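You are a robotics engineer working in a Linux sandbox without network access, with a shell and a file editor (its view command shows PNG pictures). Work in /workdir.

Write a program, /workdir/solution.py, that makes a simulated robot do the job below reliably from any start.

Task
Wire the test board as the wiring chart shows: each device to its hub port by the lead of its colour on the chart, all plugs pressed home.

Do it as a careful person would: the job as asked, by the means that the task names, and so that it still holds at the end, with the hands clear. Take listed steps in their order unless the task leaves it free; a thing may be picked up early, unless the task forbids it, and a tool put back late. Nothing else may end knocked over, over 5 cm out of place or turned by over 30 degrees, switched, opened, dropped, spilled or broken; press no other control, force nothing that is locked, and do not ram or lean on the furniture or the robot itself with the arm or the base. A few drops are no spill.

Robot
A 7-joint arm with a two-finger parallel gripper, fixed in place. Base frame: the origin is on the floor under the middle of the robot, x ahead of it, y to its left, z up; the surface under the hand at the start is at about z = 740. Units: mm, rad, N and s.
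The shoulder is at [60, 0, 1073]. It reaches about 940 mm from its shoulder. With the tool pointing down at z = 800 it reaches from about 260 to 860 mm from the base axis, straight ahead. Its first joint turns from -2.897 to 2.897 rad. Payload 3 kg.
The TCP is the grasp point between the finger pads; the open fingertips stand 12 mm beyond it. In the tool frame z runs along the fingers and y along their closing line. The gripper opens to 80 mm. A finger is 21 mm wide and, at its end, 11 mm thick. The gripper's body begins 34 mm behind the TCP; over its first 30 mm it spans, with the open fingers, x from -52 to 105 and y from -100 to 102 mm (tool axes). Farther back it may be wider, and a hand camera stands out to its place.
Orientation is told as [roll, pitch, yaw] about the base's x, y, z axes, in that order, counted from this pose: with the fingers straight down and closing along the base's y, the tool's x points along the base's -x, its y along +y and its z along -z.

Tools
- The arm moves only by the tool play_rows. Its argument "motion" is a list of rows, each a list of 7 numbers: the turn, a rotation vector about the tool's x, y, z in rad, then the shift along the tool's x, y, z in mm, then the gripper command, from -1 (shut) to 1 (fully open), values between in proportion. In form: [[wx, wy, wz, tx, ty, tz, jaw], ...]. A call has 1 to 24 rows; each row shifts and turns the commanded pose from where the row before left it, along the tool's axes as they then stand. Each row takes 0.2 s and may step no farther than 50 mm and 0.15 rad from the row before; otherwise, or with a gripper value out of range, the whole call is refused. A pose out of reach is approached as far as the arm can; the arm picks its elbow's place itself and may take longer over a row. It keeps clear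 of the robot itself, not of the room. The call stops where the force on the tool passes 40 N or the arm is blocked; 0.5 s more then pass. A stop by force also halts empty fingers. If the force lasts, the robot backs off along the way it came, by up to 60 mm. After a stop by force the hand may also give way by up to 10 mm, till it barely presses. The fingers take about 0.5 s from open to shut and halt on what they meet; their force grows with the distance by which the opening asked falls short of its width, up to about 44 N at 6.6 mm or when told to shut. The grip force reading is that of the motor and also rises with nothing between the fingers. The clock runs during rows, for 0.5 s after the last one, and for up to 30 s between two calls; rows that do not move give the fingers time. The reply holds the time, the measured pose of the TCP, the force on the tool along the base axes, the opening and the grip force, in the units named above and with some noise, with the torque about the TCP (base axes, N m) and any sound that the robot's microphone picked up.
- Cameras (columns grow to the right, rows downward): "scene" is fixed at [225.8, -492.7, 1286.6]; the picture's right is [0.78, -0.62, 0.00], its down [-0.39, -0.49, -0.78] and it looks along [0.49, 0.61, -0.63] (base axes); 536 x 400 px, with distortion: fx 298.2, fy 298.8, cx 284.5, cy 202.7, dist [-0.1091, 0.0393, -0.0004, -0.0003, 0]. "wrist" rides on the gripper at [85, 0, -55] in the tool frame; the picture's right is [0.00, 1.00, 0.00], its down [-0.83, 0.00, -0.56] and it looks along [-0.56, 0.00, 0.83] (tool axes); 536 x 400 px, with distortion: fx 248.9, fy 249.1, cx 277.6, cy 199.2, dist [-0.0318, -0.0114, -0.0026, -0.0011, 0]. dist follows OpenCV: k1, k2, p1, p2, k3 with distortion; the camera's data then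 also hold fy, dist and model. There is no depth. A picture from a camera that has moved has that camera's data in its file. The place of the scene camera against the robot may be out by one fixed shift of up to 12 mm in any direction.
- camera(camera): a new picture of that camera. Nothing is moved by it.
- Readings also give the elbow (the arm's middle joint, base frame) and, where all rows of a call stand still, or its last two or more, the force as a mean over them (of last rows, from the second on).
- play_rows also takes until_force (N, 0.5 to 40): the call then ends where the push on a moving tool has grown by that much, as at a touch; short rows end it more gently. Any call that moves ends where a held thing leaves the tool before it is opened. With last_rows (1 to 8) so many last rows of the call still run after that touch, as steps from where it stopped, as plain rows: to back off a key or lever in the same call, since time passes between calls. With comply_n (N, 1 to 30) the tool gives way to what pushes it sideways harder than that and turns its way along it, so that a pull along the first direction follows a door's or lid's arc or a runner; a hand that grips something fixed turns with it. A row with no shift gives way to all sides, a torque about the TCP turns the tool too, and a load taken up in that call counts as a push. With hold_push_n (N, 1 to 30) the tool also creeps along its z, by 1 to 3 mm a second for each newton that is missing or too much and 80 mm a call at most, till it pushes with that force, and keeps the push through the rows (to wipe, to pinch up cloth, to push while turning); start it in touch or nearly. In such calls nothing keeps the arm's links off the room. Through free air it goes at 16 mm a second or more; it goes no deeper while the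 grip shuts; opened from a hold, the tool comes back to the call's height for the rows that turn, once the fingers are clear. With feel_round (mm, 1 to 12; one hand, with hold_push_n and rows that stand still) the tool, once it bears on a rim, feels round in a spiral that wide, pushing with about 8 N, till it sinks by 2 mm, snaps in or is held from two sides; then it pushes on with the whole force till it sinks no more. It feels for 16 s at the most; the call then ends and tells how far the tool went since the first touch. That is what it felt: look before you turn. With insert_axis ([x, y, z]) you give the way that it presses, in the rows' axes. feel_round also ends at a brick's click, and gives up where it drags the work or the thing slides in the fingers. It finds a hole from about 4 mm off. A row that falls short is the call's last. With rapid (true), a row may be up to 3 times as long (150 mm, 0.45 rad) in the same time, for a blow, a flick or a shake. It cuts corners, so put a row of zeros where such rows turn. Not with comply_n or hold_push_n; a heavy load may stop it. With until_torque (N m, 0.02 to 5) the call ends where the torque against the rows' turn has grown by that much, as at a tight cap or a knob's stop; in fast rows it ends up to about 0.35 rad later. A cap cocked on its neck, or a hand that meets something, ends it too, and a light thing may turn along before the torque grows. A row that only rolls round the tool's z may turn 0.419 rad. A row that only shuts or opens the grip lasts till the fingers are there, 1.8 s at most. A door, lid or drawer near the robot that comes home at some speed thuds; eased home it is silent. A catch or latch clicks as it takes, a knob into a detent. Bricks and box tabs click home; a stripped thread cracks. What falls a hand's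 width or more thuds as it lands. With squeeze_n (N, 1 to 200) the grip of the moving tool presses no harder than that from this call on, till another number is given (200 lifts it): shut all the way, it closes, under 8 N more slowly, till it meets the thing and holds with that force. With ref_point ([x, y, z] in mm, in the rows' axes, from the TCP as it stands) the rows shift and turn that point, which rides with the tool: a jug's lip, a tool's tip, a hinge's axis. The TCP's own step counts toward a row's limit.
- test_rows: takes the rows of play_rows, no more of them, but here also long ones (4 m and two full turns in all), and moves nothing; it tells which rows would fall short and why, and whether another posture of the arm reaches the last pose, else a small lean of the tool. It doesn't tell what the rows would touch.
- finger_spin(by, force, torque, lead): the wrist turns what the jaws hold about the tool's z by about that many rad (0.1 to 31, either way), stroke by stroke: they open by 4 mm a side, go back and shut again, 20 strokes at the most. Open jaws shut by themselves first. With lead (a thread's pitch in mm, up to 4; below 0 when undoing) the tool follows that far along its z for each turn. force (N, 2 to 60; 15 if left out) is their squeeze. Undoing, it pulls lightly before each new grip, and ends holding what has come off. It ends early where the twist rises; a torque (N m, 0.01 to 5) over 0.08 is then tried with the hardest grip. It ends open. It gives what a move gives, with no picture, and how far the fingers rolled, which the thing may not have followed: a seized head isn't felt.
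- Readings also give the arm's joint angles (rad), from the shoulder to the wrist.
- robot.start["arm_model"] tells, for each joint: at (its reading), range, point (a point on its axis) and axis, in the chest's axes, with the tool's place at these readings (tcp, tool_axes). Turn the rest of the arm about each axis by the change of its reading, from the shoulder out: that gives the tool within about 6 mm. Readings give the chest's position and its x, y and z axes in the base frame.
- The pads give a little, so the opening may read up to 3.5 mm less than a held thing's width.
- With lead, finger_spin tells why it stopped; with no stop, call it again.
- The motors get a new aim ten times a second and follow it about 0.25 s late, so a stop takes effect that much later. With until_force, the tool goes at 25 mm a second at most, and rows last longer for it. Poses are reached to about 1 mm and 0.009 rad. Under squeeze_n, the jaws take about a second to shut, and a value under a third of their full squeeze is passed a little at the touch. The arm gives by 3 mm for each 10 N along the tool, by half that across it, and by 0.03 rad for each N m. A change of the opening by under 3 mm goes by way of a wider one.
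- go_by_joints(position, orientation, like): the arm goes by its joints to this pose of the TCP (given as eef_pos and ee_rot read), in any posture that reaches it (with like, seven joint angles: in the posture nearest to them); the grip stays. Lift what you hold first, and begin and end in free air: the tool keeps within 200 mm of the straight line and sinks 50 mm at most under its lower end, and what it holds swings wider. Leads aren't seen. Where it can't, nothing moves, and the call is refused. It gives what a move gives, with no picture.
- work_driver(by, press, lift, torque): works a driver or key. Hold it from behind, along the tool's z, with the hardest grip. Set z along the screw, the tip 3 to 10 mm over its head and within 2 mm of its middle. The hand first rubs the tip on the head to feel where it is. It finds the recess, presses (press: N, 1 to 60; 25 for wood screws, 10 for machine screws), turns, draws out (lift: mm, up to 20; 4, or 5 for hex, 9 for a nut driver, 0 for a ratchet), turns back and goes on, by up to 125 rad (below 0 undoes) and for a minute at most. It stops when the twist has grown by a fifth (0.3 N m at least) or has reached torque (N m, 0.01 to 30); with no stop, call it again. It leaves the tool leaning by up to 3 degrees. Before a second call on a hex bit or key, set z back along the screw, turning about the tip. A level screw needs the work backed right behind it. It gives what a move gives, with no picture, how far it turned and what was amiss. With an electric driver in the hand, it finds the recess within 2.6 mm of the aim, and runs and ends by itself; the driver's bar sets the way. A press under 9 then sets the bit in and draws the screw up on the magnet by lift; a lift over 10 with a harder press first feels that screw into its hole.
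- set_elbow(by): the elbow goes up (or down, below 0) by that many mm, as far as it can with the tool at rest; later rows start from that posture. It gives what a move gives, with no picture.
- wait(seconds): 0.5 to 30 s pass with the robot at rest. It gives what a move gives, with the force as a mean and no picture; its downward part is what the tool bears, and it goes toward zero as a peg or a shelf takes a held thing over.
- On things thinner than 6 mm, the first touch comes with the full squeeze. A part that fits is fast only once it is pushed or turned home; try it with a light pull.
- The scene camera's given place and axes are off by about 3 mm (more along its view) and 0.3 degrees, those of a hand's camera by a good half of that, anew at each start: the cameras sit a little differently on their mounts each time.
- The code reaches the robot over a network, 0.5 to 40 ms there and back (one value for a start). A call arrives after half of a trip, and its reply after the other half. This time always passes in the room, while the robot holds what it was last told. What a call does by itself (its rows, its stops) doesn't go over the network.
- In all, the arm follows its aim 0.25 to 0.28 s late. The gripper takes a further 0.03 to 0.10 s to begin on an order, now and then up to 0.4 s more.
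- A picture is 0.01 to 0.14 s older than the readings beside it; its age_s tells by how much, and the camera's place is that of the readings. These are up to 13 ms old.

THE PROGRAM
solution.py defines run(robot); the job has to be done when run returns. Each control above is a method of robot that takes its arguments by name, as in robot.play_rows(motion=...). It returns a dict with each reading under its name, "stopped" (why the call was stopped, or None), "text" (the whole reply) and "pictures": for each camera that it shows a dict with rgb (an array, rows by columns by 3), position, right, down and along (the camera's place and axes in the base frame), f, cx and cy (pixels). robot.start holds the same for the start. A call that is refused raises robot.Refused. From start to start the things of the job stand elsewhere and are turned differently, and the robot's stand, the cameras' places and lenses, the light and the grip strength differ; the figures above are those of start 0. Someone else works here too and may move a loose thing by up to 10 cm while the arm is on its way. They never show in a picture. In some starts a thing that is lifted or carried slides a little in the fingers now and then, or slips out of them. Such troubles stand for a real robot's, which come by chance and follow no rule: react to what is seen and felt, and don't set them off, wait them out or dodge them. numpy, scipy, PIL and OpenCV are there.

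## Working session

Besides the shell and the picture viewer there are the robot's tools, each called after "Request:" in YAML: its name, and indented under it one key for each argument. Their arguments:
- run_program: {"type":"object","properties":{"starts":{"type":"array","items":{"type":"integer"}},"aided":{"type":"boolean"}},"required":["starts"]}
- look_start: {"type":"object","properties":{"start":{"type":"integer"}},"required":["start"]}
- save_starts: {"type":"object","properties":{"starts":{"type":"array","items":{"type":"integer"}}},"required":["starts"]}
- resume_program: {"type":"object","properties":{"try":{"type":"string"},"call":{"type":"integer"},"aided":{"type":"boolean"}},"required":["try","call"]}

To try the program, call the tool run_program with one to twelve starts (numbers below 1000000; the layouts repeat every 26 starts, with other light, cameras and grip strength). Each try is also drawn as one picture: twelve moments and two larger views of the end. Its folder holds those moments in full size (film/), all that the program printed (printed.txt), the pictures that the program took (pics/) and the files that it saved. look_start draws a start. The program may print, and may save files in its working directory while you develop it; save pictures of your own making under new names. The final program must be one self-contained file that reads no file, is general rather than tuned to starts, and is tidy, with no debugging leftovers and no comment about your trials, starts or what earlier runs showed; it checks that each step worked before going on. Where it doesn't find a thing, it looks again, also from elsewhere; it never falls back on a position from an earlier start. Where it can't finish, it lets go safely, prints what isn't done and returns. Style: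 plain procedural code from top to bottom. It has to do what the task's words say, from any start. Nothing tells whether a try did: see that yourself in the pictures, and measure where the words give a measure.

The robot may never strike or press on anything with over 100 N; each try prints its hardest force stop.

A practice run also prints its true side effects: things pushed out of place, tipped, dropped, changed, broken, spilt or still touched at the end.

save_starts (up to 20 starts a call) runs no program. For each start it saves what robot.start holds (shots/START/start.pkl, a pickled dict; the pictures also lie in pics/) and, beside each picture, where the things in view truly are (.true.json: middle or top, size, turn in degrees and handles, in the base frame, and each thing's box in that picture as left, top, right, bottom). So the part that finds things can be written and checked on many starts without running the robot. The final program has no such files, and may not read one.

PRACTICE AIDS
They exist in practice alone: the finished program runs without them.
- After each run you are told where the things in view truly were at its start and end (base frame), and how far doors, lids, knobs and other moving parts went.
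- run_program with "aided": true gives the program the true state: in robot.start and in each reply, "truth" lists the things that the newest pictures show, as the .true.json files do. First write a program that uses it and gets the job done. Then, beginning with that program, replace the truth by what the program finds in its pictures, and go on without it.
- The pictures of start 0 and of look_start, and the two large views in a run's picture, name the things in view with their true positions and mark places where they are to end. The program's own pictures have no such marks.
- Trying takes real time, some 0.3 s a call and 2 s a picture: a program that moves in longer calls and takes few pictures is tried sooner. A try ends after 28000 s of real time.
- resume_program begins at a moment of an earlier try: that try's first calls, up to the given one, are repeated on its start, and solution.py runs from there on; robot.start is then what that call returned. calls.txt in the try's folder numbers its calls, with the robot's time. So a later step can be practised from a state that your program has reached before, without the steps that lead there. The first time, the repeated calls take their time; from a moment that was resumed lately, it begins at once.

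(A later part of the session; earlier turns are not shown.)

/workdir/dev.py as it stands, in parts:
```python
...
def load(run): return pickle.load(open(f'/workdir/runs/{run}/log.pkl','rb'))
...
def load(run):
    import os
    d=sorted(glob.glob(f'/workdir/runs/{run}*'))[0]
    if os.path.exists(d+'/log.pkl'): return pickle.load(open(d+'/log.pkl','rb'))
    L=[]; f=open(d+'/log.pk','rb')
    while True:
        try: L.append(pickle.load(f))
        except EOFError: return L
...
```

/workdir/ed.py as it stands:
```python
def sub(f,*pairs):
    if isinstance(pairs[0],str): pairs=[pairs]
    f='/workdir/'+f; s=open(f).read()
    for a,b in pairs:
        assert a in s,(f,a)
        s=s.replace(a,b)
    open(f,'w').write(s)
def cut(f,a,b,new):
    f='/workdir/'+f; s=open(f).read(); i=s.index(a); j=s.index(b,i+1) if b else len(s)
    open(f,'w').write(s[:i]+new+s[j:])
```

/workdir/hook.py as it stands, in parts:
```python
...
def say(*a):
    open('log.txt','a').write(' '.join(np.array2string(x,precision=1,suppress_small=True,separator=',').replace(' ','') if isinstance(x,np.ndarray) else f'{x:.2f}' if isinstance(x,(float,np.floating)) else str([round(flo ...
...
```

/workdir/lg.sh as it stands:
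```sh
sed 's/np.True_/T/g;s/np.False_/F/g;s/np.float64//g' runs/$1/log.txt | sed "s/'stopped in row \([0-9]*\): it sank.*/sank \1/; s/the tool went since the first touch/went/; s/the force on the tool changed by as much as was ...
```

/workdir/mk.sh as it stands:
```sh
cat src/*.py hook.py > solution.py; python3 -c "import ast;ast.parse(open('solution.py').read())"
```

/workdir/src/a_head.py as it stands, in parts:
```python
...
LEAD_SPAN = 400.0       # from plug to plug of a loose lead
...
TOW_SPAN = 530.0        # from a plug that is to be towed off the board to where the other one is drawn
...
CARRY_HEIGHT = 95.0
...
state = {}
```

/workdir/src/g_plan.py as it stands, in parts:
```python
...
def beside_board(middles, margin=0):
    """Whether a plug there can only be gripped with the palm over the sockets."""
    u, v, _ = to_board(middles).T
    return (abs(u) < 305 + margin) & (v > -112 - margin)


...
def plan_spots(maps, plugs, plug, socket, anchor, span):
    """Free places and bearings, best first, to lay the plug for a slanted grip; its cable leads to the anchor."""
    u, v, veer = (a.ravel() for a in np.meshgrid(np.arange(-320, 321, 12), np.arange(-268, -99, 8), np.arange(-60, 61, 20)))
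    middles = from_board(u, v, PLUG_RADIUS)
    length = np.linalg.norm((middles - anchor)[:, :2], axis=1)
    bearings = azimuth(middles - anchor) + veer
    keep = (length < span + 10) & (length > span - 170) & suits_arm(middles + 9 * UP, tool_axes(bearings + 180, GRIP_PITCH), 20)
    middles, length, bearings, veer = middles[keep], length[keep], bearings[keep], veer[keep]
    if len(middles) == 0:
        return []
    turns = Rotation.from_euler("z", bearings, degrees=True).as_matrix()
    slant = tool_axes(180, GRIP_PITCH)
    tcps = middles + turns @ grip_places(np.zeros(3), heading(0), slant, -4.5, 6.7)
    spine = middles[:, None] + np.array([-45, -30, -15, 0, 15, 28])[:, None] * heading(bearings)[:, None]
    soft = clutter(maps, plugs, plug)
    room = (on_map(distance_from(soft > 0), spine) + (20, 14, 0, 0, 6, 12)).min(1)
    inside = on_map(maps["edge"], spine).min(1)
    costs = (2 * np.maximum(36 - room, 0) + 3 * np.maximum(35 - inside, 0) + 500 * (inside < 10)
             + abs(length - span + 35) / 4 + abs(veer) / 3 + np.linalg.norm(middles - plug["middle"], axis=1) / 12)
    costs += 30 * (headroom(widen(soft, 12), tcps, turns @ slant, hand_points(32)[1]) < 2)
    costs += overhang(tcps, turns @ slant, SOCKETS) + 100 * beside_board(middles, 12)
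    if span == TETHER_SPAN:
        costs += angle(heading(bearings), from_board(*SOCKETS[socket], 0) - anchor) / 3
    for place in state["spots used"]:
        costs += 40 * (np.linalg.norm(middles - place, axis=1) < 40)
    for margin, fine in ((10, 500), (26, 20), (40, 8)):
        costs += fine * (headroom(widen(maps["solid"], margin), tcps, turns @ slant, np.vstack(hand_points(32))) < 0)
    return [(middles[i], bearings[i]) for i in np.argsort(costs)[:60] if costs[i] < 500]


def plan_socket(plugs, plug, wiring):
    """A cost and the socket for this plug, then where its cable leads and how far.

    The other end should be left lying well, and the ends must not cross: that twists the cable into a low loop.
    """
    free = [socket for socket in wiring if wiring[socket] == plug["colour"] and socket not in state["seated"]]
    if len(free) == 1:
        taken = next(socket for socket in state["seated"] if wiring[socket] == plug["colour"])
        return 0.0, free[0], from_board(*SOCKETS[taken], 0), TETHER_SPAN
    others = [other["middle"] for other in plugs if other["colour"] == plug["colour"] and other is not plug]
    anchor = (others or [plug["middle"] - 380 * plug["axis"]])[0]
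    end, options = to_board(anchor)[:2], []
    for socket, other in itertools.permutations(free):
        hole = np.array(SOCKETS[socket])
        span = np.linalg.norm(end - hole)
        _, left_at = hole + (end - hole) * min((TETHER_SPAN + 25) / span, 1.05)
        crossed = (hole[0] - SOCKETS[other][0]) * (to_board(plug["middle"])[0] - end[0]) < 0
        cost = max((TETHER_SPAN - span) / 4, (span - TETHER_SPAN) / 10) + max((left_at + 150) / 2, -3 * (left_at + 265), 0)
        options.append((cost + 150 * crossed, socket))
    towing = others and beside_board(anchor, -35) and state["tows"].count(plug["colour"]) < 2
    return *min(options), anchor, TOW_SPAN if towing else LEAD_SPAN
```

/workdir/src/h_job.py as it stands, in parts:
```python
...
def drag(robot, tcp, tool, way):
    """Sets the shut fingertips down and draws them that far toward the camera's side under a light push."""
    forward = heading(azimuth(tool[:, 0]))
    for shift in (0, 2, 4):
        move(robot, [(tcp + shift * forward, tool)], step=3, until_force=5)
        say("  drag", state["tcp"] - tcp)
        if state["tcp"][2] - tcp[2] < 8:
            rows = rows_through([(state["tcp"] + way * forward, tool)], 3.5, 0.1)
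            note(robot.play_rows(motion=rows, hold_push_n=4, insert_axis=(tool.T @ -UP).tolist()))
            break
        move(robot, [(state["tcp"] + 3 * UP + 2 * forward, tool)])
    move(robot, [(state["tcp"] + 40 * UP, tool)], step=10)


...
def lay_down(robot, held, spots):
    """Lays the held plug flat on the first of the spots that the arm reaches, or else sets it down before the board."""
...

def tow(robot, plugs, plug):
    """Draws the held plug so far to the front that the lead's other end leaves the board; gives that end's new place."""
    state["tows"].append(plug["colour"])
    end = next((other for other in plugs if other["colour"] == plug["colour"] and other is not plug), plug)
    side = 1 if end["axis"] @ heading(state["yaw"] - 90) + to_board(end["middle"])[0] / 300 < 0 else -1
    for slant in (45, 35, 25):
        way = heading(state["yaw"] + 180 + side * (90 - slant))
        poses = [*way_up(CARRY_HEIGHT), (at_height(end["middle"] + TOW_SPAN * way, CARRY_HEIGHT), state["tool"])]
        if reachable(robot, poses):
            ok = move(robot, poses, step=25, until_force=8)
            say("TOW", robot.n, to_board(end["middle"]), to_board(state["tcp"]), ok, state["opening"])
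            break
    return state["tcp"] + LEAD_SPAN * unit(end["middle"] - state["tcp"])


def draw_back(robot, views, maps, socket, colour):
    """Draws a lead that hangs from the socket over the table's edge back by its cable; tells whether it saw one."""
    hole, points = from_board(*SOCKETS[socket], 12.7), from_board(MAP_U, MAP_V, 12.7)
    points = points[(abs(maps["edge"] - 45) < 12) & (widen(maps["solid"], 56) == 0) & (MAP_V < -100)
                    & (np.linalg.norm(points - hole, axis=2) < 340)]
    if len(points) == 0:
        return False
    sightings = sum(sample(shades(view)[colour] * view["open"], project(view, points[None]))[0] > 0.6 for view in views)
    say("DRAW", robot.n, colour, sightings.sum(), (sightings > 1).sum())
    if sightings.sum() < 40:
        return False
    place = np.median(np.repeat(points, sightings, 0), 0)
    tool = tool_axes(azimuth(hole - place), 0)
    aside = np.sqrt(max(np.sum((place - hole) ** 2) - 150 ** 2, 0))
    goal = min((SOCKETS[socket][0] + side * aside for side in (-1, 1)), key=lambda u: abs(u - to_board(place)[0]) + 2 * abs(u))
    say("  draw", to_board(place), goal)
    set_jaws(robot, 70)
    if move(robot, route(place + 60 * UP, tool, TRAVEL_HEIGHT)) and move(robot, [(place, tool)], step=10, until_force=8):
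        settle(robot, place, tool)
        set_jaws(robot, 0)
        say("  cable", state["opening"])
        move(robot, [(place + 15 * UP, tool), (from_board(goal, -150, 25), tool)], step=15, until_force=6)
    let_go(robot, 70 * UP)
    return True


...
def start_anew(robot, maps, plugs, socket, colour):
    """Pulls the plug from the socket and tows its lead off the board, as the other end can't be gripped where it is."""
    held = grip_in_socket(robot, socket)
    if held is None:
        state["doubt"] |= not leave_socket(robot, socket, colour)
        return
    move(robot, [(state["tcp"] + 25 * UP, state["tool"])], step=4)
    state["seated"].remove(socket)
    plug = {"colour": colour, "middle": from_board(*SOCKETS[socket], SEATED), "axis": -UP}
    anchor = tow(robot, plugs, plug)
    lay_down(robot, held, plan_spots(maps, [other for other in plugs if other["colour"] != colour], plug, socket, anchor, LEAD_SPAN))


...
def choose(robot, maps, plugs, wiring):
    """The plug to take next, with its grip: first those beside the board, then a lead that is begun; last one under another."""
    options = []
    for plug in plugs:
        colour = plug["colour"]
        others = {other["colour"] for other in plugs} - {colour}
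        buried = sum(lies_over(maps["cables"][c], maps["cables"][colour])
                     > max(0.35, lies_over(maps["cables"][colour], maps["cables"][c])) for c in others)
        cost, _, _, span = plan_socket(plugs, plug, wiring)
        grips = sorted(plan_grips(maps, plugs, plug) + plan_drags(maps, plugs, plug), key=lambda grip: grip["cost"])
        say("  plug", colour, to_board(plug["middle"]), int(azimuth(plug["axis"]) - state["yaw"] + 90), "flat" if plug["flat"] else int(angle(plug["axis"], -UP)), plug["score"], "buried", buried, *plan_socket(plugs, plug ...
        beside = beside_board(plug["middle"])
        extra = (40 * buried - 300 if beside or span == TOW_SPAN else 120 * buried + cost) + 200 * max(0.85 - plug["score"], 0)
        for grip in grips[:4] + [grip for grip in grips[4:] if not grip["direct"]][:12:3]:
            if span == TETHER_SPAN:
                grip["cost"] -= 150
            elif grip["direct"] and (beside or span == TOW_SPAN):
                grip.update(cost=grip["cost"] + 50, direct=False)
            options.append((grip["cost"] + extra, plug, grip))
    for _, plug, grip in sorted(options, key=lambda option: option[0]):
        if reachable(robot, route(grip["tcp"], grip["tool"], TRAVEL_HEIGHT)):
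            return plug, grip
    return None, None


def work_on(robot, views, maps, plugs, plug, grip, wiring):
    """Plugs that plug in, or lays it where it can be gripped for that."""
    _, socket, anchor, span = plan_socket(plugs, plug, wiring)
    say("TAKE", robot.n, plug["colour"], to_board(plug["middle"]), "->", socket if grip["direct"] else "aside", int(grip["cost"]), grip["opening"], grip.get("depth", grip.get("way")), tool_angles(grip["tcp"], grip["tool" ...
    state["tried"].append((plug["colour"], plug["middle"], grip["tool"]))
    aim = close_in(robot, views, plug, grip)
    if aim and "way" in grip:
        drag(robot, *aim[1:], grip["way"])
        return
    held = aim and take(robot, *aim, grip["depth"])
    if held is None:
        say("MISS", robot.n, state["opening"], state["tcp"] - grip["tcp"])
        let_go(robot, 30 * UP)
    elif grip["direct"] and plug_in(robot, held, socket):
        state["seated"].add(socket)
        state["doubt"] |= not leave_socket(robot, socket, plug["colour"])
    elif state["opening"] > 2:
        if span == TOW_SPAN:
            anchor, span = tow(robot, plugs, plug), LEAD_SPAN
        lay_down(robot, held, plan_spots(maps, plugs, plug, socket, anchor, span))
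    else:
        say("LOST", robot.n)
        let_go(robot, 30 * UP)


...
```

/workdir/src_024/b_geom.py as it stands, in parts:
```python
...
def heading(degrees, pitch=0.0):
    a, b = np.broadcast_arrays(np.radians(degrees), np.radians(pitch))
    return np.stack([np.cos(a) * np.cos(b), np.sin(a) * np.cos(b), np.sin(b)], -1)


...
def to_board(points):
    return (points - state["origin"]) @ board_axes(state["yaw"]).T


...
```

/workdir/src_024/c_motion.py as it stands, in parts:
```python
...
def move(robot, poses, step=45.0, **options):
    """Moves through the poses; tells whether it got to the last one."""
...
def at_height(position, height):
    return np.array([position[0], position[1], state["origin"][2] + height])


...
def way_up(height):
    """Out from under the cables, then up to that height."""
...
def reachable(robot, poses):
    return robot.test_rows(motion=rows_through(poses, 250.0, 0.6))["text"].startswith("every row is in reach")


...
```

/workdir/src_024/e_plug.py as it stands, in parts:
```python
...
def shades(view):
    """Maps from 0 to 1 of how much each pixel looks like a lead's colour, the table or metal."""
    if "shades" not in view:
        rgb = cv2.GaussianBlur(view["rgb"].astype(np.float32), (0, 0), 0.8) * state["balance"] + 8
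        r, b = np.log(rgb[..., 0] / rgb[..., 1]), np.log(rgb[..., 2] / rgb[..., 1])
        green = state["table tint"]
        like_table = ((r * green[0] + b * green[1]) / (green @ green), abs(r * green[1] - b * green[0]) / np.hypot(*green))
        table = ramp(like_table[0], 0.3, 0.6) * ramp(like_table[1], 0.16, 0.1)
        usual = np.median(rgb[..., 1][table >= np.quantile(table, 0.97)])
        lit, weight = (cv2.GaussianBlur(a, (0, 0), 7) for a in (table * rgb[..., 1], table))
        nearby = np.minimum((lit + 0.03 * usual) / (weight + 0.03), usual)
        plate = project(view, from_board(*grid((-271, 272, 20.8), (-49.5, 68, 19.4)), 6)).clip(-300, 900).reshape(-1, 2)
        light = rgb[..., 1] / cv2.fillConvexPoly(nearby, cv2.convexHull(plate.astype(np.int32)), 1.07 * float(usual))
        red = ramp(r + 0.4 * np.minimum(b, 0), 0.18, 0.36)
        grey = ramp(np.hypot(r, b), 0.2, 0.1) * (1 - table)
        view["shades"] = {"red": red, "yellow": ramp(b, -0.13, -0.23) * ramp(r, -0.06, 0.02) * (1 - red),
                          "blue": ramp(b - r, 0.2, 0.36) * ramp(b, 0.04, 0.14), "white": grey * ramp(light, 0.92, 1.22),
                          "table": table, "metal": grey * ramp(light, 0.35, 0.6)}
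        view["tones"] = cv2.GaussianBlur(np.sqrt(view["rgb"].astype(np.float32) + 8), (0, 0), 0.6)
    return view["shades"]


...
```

```bash
cd /workdir && sh lg.sh 030_start0 | grep -v "  plug [ywb]\|close\|gripped\|held\|sank\|pressed T\|inspect" | cut -c1-200 | head -60; for s in 18 10 8; do echo == $s; sh lg.sh 030_start$s | grep -E "^TAKE|^TOW|PROBE|AGAIN|LOST|MISS|pop|thud|  lay" | cut -c1-100 | sed 's/ 32 6.70//; s/,7.4\]/]/; s/\.\([],]\)/\1/g; s/\(\.[0-9]\)\([],]\)/\2/g; s/play_rows //; s/TAKE //; s/ -> / /' | grep -B1 -A3 -E "TOW"; done
```

```text
SURVEY 34 8 53
  plug red [-57.2,-7.5,44.1] 139 100 1.05 buried 1 48.37 STOP [(40, F)]
  plug red [295.6,-185.9,7.4] -10 flat 0.96 buried 1 132.29 port 2 [(3, T)]
TAKE 35 yellow [-221.9,-73.4,7.4] -> aside 60 0 65 [2.2,-28.,-0.]
  drag [-0.6,-0.6,-0.3]
SURVEY 55 12 93
  plug red [-56.5,-8.5,44.8] 139 99 1.05 buried 1 48.46 STOP [(40, F)]
  plug red [296.2,-186.,7.4] -10 flat 0.95 buried 1 131.92 port 2 [(3, T)]
TAKE 56 yellow [-204.9,-136.7,7.4] -> aside 41 32 6.70 [125.,0.,0.]
TOW 70 [185.9,-63.,7.4] [-187.8,-438.8,97.5] True 12.70
  lay [-260.,-180.,7.4] 223.40 -0.17 60
SURVEY 85 16 156
  plug red [-77.8,-72.,7.4] 135 flat 1.03 buried 1 48.48 STOP [(47, F)]
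  plug red [295.6,-185.4,7.4] -13 flat 0.95 buried 1 84.58 port 2 [(22, T)]
TAKE 86 red [295.6,-185.4,7.4] -> aside 41 32 6.70 [76.8,0.,0.]
TOW 101 [-77.8,-72.,7.4] [295.3,-446.7,93.7] True 12.40
  lay [292.,-164.,7.4] 40.62 0.11 60
SURVEY 118 20 219
  plug red [69.3,-134.8,7.4] 122 flat 1.01 buried 1 52.90 STOP [(45, F)]
  plug red [294.4,-164.6,7.4] 63 flat 0.97 buried 1 33.40 port 2 [(5, T)]
TAKE 119 white [206.6,-227.6,7.4] -> VALVE 2 32 6.70 [85.8,48.,0.]
LOST 132
SURVEY 145 24 259
  plug red [57.,-125.4,7.4] 93 flat 1.00 buried 1 52.96 STOP [(8, T)]
  plug red [294.8,-164.7,7.4] 65 flat 0.97 buried 1 41.97 port 2 [(6, T)]
TAKE 146 blue [234.9,-139.6,7.4] -> LAMP 4 32 6.70 [106.4,44.,0.]
  SEATED LAMP [-0.1, 0.78, 1.0, 0.41]
SURVEY 187 30 325
  plug red [57.,-125.1,7.4] 93 flat 0.98 buried 0 53.04 STOP [(5, T)]
  plug red [294.7,-164.2,7.4] 65 flat 0.98 buried 0 42.19 port 2 [(6, T)]
TAKE 188 blue [-96.4,-126.2,7.4] -> aside -103 32 6.70 [118.5,18.,0.]
  lay [136.,-228.,7.4] 189.27 17.82 60
SURVEY 216 34 370
  plug red [57.4,-125.4,7.4] 93 flat 1.00 buried 0 53.23 STOP [(8, T)]
  plug red [295.1,-163.7,7.4] 71 104 0.99 buried 0 41.96 port 2 [(41, F)]
TAKE 217 blue [117.,-242.2,7.4] -> port 4 -148 32 6.70 [6.,48.,0.]
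  SEATED port 4 [0.1, 0.76, 1.0, 0.44]
SURVEY 257 40 425
  plug red [57.3,-125.2,7.4] 93 flat 1.00 buried 0 53.28 STOP [(5, T)]
  plug red [295.3,-163.6,7.4] 72 104 0.99 buried 0 42.05 port 2 [(41, F)]
TAKE 258 red [57.3,-125.2,7.4] -> STOP 5 32 6.70 [183.4,48.,0.]
  SEATED STOP [0.4, 0.69, 1.0, 0.33]
SURVEY 296 46 484
PROBE none
SURVEY 326 56 514
PROBE none
DRAW 326 red 0 0
AGAIN 332 STOP 12.70
   # 333 play_rows ['heard: pop'] [-0.7, 1.0, 0.4] 
TOW 337 [-40.7,-213.2,7.4] [-519.1,-439.4,90.7] True 12.70
  lay [196.,-244.,7.4] 4.23 48.00 60
   # 342 play_rows ["stopped in row 5: TOUCH"] [0.5, -0.2, 0.5] [0.88, 0.569, -0.079, 2.255, -1.316, 0.833, -0.435]
   # 344 play_rows ['heard: thud, thud'] [0.7, 0.0, -0.1] 
SURVEY 367 63 623
TAKE 368 yellow [-264.8,-179.1,7.4] -> GATE 5 32 6.70 [-45.9,44.,0.]
  SEATED GATE [-0.3, 0.8, 1.0, 0.44]
SURVEY 406 69 675
TAKE 407 yellow [112.3,-127.6,7.4] -> aside -96 32 6.70 [42.9,-12.,0.]
  lay [40.,-220.,7.4] -9.93 -12.09 60
SURVEY 436 73 717
== 18
   # 311 ['heard: pop'] [-0, 0, 0] 
TOW 313 [-80,-145] [295,-520,95] True 12.80
  lay [316,-164] 14.52 48.00 60
343 blue [316,-162] LAMP 3 [106,48,0]
383 white [143,-217] VALVE 2 [91,48,-0]
--
   # 588 ['heard: pop'] [0, 0, -0] 
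TOW 590 [168,-118] [-205,-492,94] True 12.70
  lay [-260,-204] 218.48 48.00 60
620 yellow [13,-240] port 3 4 [150,48,0]
669 yellow [-233,-175] aside -107 [-14,0,0]
== 10
   # 312 ['heard: pop'] [0, -0, -0] 
TOW 314 [78,-156,11] [-293,-531,94] True 12.90
  lay [-272,-236] 216.76 48.00 60
352 red [-129,-223,11] port 2 6 [200,52,-3]
392 red [-254,-197] STOP -88 [-64,44,-0]
--
   # 611 ['heard: pop'] [-0, 0, 0] 
TOW 613 [-149,-154] [227,-526,94] True 13.30
  lay [304,-172] 12.14 48.00 60
643 white [308,-171] VALVE 3 [100,48,0]
731 white [-50,-225] port 1 -147 [8,48,0]
== 8
70 yellow [265,-95] aside 44 [86,-12,0]
TOW 83 [-139,-59] [235,-433,94] True 12.70
  lay [316,-204] -7.78 -12.09 60
101 yellow [1,-141] GATE 5 [193,48,0]
143 yellow [31,-218] port 3 -128 21 6.70 [59,44,-2]
--
   # 257 ['heard: pop'] [0, 0, 0] 
TOW 261 [-123,-203] [356,-428,96] True 13.20
  lay [304,-244] 3.20 48.00 60
294 red [320,-157] port 2 2 [93,48,0]
331 red [-55,-202] STOP -147 [23,48,0]
```

```bash
cd /workdir && python3 - <<'E'
from ed import *
cut('src/h_job.py','def tow(','def draw_back(','''def tow(robot, end):
    """Draws the held plug so far to the front that the lead's other end leaves the board; gives that end's new place."""
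    state["tows"].append(end["colour"])
    side = 1 if end["axis"] @ heading(state["yaw"] - 90) + to_board(end["middle"])[0] / 100 < 0 else -1
    for slant in (45, 35, 25):
        way = heading(state["yaw"] + 180 + side * (90 - slant))
        poses = [*way_up(CARRY_HEIGHT), (at_height(end["middle"] + TOW_SPAN * way, CARRY_HEIGHT), state["tool"])]
        if reachable(robot, poses):
            ok = move(robot, poses, step=25, until_force=8)
            say("TOW", robot.n, to_board(end["middle"]), to_board(state["tcp"]), ok, state["opening"])
            return state["tcp"] - LEAD_SPAN * way if ok else end["middle"]
    return end["middle"]


''')
sub('src/h_job.py','''    anchor = tow(robot, plugs, plug)
    lay_down(robot, held, plan_spots(maps, [other for other in plugs if other["colour"] != colour], plug, socket, anchor, LEAD_SPAN))
''','''    end = other_end(plugs, plug)
    if end and beside_board(end["middle"]):
        anchor, span = tow(robot, end), LEAD_SPAN
    else:
        anchor, span = (end or plug)["middle"], TOW_SPAN
    lay_down(robot, held, plan_spots(maps, plugs, plug, socket, anchor, span))
''')
sub('src/h_job.py','anchor, span = tow(robot, plugs, plug), LEAD_SPAN','anchor, span = tow(robot, other_end(plugs, plug)), LEAD_SPAN')
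sub('src/h_job.py','''        extra = (40 * buried - 300 if beside or span == TOW_SPAN else 120 * buried + cost) + 200 * max(0.85 - plug["score"], 0)
''','''        extra = 40 * buried - 300 if beside else 40 * buried - 270 if span == TOW_SPAN else 120 * buried + cost
        extra += 200 * max(0.85 - plug["score"], 0)
''')
sub('src/g_plan.py','''    others = [other["middle"] for other in plugs if other["colour"] == plug["colour"] and other is not plug]
    anchor = (others or [plug["middle"] - 380 * plug["axis"]])[0]
''','''    partner = other_end(plugs, plug)
    anchor = partner["middle"] if partner else plug["middle"] - 380 * plug["axis"]
''')
sub('src/g_plan.py','towing = others and beside','towing = partner and beside')
sub('src/g_plan.py','def plan_socket(','''def other_end(plugs, plug):
    return next((other for other in plugs if other["colour"] == plug["colour"] and other is not plug), None)


def plan_socket(''')
sub('src/g_plan.py','np.linalg.norm(middles - plug["middle"], axis=1) / 12)','np.linalg.norm(middles - state["tcp"], axis=1) / 12)')
E
sh mk.sh; sh lg.sh 030_start18 | grep "plug white" | awk '{print $3,$6}' | sort | uniq | head -12 | tr '\n' ';'; sh lg.sh 030_start18 | grep -E "DOUBT|inspect|MISS|False \[" | cut -c1-120 | head -24;  python3 - <<'E'
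import pickle,numpy as np,cv2,glob
rows=[]
for d in sorted(glob.glob('shots/*'),key=lambda d:int(d[6:])):
    s=pickle.load(open(d+'/start.pkl','rb')); im=s['pictures']['wrist']['rgb'].astype(np.float32)
    g=(im[...,1]>im[...,0]*1.08)&(im[...,1]>im[...,2]*0.99)&(im[...,1]>40)
    m=np.median(im[g],0); gr=im.mean(2); hp=gr-cv2.GaussianBlur(gr,(0,0),1.5)
    rows.append(f"{d[6:]}:{m[1]:.0f} r{m[0]/m[1]:.2f} b{m[2]/m[1]:.2f} n{1.48*np.median(abs(hp[g])):.1f} s{np.quantile(abs(hp),0.99)/m[1]:.2f}")
print(' | '.join(rows))
E
```

```text
[-134.5,-177.,7.4] 1.02;[-263.7,-223.1,7.4] 0.97;[-263.7,-223.2,7.4] 0.97;[-263.8,-222.9,7.4] 0.96;[-263.8,-223.3,7.4] 1.00;[-263.8,-223.4,7.4] 0.92;[-263.9,-223.4,7.4] 0.92;[-264.,-223.1,7.4] 0.98;[-264.,-223.2,7.4] 0.95;[-264.,-223.2,7.4] 0.99;[-264.2,-223.2,7.4] 0.97;[136.1,-218.4,7.4] 0.82;  pressed False [0.2,5.7,-4.1]
  inspect STOP [-0.1, 0.69, 1.0, 0.49] [-0.2, 0.75, 1.0, 0.45]
  inspect port 2 [-0.2, 0.76, 1.0, 0.46] [-0.1, 0.7, 1.0, 0.43] [-0.2, 0.72, 1.0, 0.39]
  inspect LAMP [0.4, 0.74, 1.0, 0.44] [0.5, 0.79, 1.0, 0.43]
  inspect STOP [-0.3, 0.76, 1.0, 0.47] [-0.3, 0.68, 1.0, 0.5]
  inspect VALVE [0.1, 0.25, 1.19, 0.39] [0.1, 0.25, 1.02, 0.41]
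  inspect port 1 [-0.3, 0.35, 1.05, 0.38] [-0.2, 0.37, 0.96, 0.4] [0.1, 0.28, 0.98, 0.33]
  inspect port 2 [0.4, 0.73, 0.75, 0.44] [0.0, 0.84, 0.6, 0.4] [5.3, 0.34, 0.95, 0.36]
  inspect port 4 [-0.2, 0.78, 1.0, 0.45] [0.0, 0.76, 1.0, 0.46] [-0.1, 0.78, 1.0, 0.43]
  pressed False [0.5,-3.3,-6.2]
  rocked False [0.6,-2.8,-7.7]
  inspect GATE [-0.3, 0.81, 1.0, 0.49] [-0.2, 0.79, 1.0, 0.49]
  inspect LAMP [0.3, 0.71, 1.0, 0.43] [0.3, 0.79, 1.0, 0.38]
  inspect STOP [0.0, 0.75, 1.0, 0.46] [-0.2, 0.73, 1.0, 0.51]
  inspect VALVE [0.2, 0.26, 1.16, 0.4] [0.1, 0.23, 1.18, 0.38]
  inspect port 1 [0.3, 0.12, 0.69, 0.39] [0.6, 0.21, 0.3, 0.41] [0.1, 0.22, -0.59, 0.39]
  inspect port 2 [0.9, 0.73, 0.74, 0.41] [0.8, 0.97, 0.66, 0.49] [6.4, 0.32, 0.93, 0.42]
  inspect port 3 [-0.1, 0.69, 1.0, 0.44] [-0.1, 0.73, 1.0, 0.45] [-0.1, 0.74, 1.0, 0.38]
  inspect port 4 [-0.1, 0.77, 1.0, 0.41] [0.0, 0.8, 1.0, 0.47] [-0.1, 0.78, 1.0, 0.42]
  inspect GATE [-0.2, 0.78, 1.0, 0.51] [-0.1, 0.75, 1.0, 0.52]
  inspect LAMP [0.5, 0.7, 1.0, 0.45] [0.4, 0.81, 1.0, 0.39]
  inspect STOP [-0.3, 0.76, 1.0, 0.44] [-0.1, 0.74, 1.0, 0.51]
  inspect VALVE [0.4, 0.29, 1.05, 0.41] [0.1, 0.23, 0.99, 0.42]
  inspect port 1 [-0.1, 0.24, 1.02, 0.46] [-0.3, 0.3, 1.07, 0.49] [0.1, 0.41, 0.75, 0.48]
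0:127 r0.79 b0.93 n0.9 s0.22 | 1:129 r0.85 b0.91 n0.8 s0.12 | 2:131 r0.78 b0.95 n0.8 s0.12 | 3:135 r0.82 b0.88 n1.0 s0.25 | 4:152 r0.86 b0.93 n0.9 s0.14 | 5:158 r0.87 b0.92 n1.0 s0.19 | 6:127 r0.83 b0.87 n0.8 s0.14 | 7:137 r0.84 b0.90 n0.9 s0.18 | 8:147 r0.87 b0.91 n0.9 s0.21 | 9:145 r0.86 b0.92 n0.8 s0.17 | 10:138 r0.86 b0.91 n1.0 s0.14 | 11:145 r0.87 b0.90 n0.9 s0.16 | 12:149 r0.87 b0.93 n1.0 s0.16 | 13:141 r0.80 b0.93 n0.9 s0.15 | 14:159 r0.87 b0.87 n0.9 s0.15 | 15:127 r0.81 b0.94 n0.9 s0.14 | 16:155 r0.86 b0.90 n1.0 s0.18 | 17:150 r0.88 b0.90 n1.0 s0.21 | 18:206 r0.86 b0.93 n1.2 s0.16 | 26:136 r0.90 b0.90 n0.9 s0.27 | 27:115 r0.82 b0.91 n0.8 s0.17 | 28:150 r0.85 b0.91 n0.9 s0.14 | 29:152 r0.88 b0.88 n1.0 s0.15 | 30:126 r0.87 b0.91 n0.8 s0.16 | 31:133 r0.89 b0.90 n0.9 s0.19 | 32:161 r0.88 b0.92 n0.9 s0.12 | 33:113 r0.81 b0.89 n1.0 s0.33 | 34:158 r0.86 b0.92 n1.0 s0.21 | 35:139 r0.85 b0.92 n0.9 s0.13 | 36:170 r0.82 b0.94 n1.1 s0.15 | 37:130 r0.87 b0.91 n0.8 s0.14 | 38:135 r0.81 b0.93 n0.9 s0.18 | 39:122 r0.85 b0.89 n0.8 s0.15 | 40:149 r0.87 b0.93 n0.8 s0.11 | 41:144 r0.85 b0.91 n1.0 s0.21 | 42:144 r0.88 b0.88 n0.9 s0.14 | 43:156 r0.86 b0.94 n0.9 s0.14 | 44:141 r0.83 b0.94 n0.9 s0.15 | 52:159 r0.87 b0.96 n1.0 s0.21
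```

```bash
cd /workdir && python3 - <<'E'
from ed import *
sub('src/e_plug.py','''        light = rgb[..., 1] / cv2.fillConvexPoly(nearby, cv2.convexHull(plate.astype(np.int32)), 1.07 * float(usual))
''','''        cv2.fillConvexPoly(nearby, cv2.convexHull(plate.astype(np.int32)), 1.07 * float(usual))
        light = rgb[..., 1] / np.minimum(nearby, 215)
''')
E
sh mk.sh; python3 -c "import solution"
```

```text
(no output)
```

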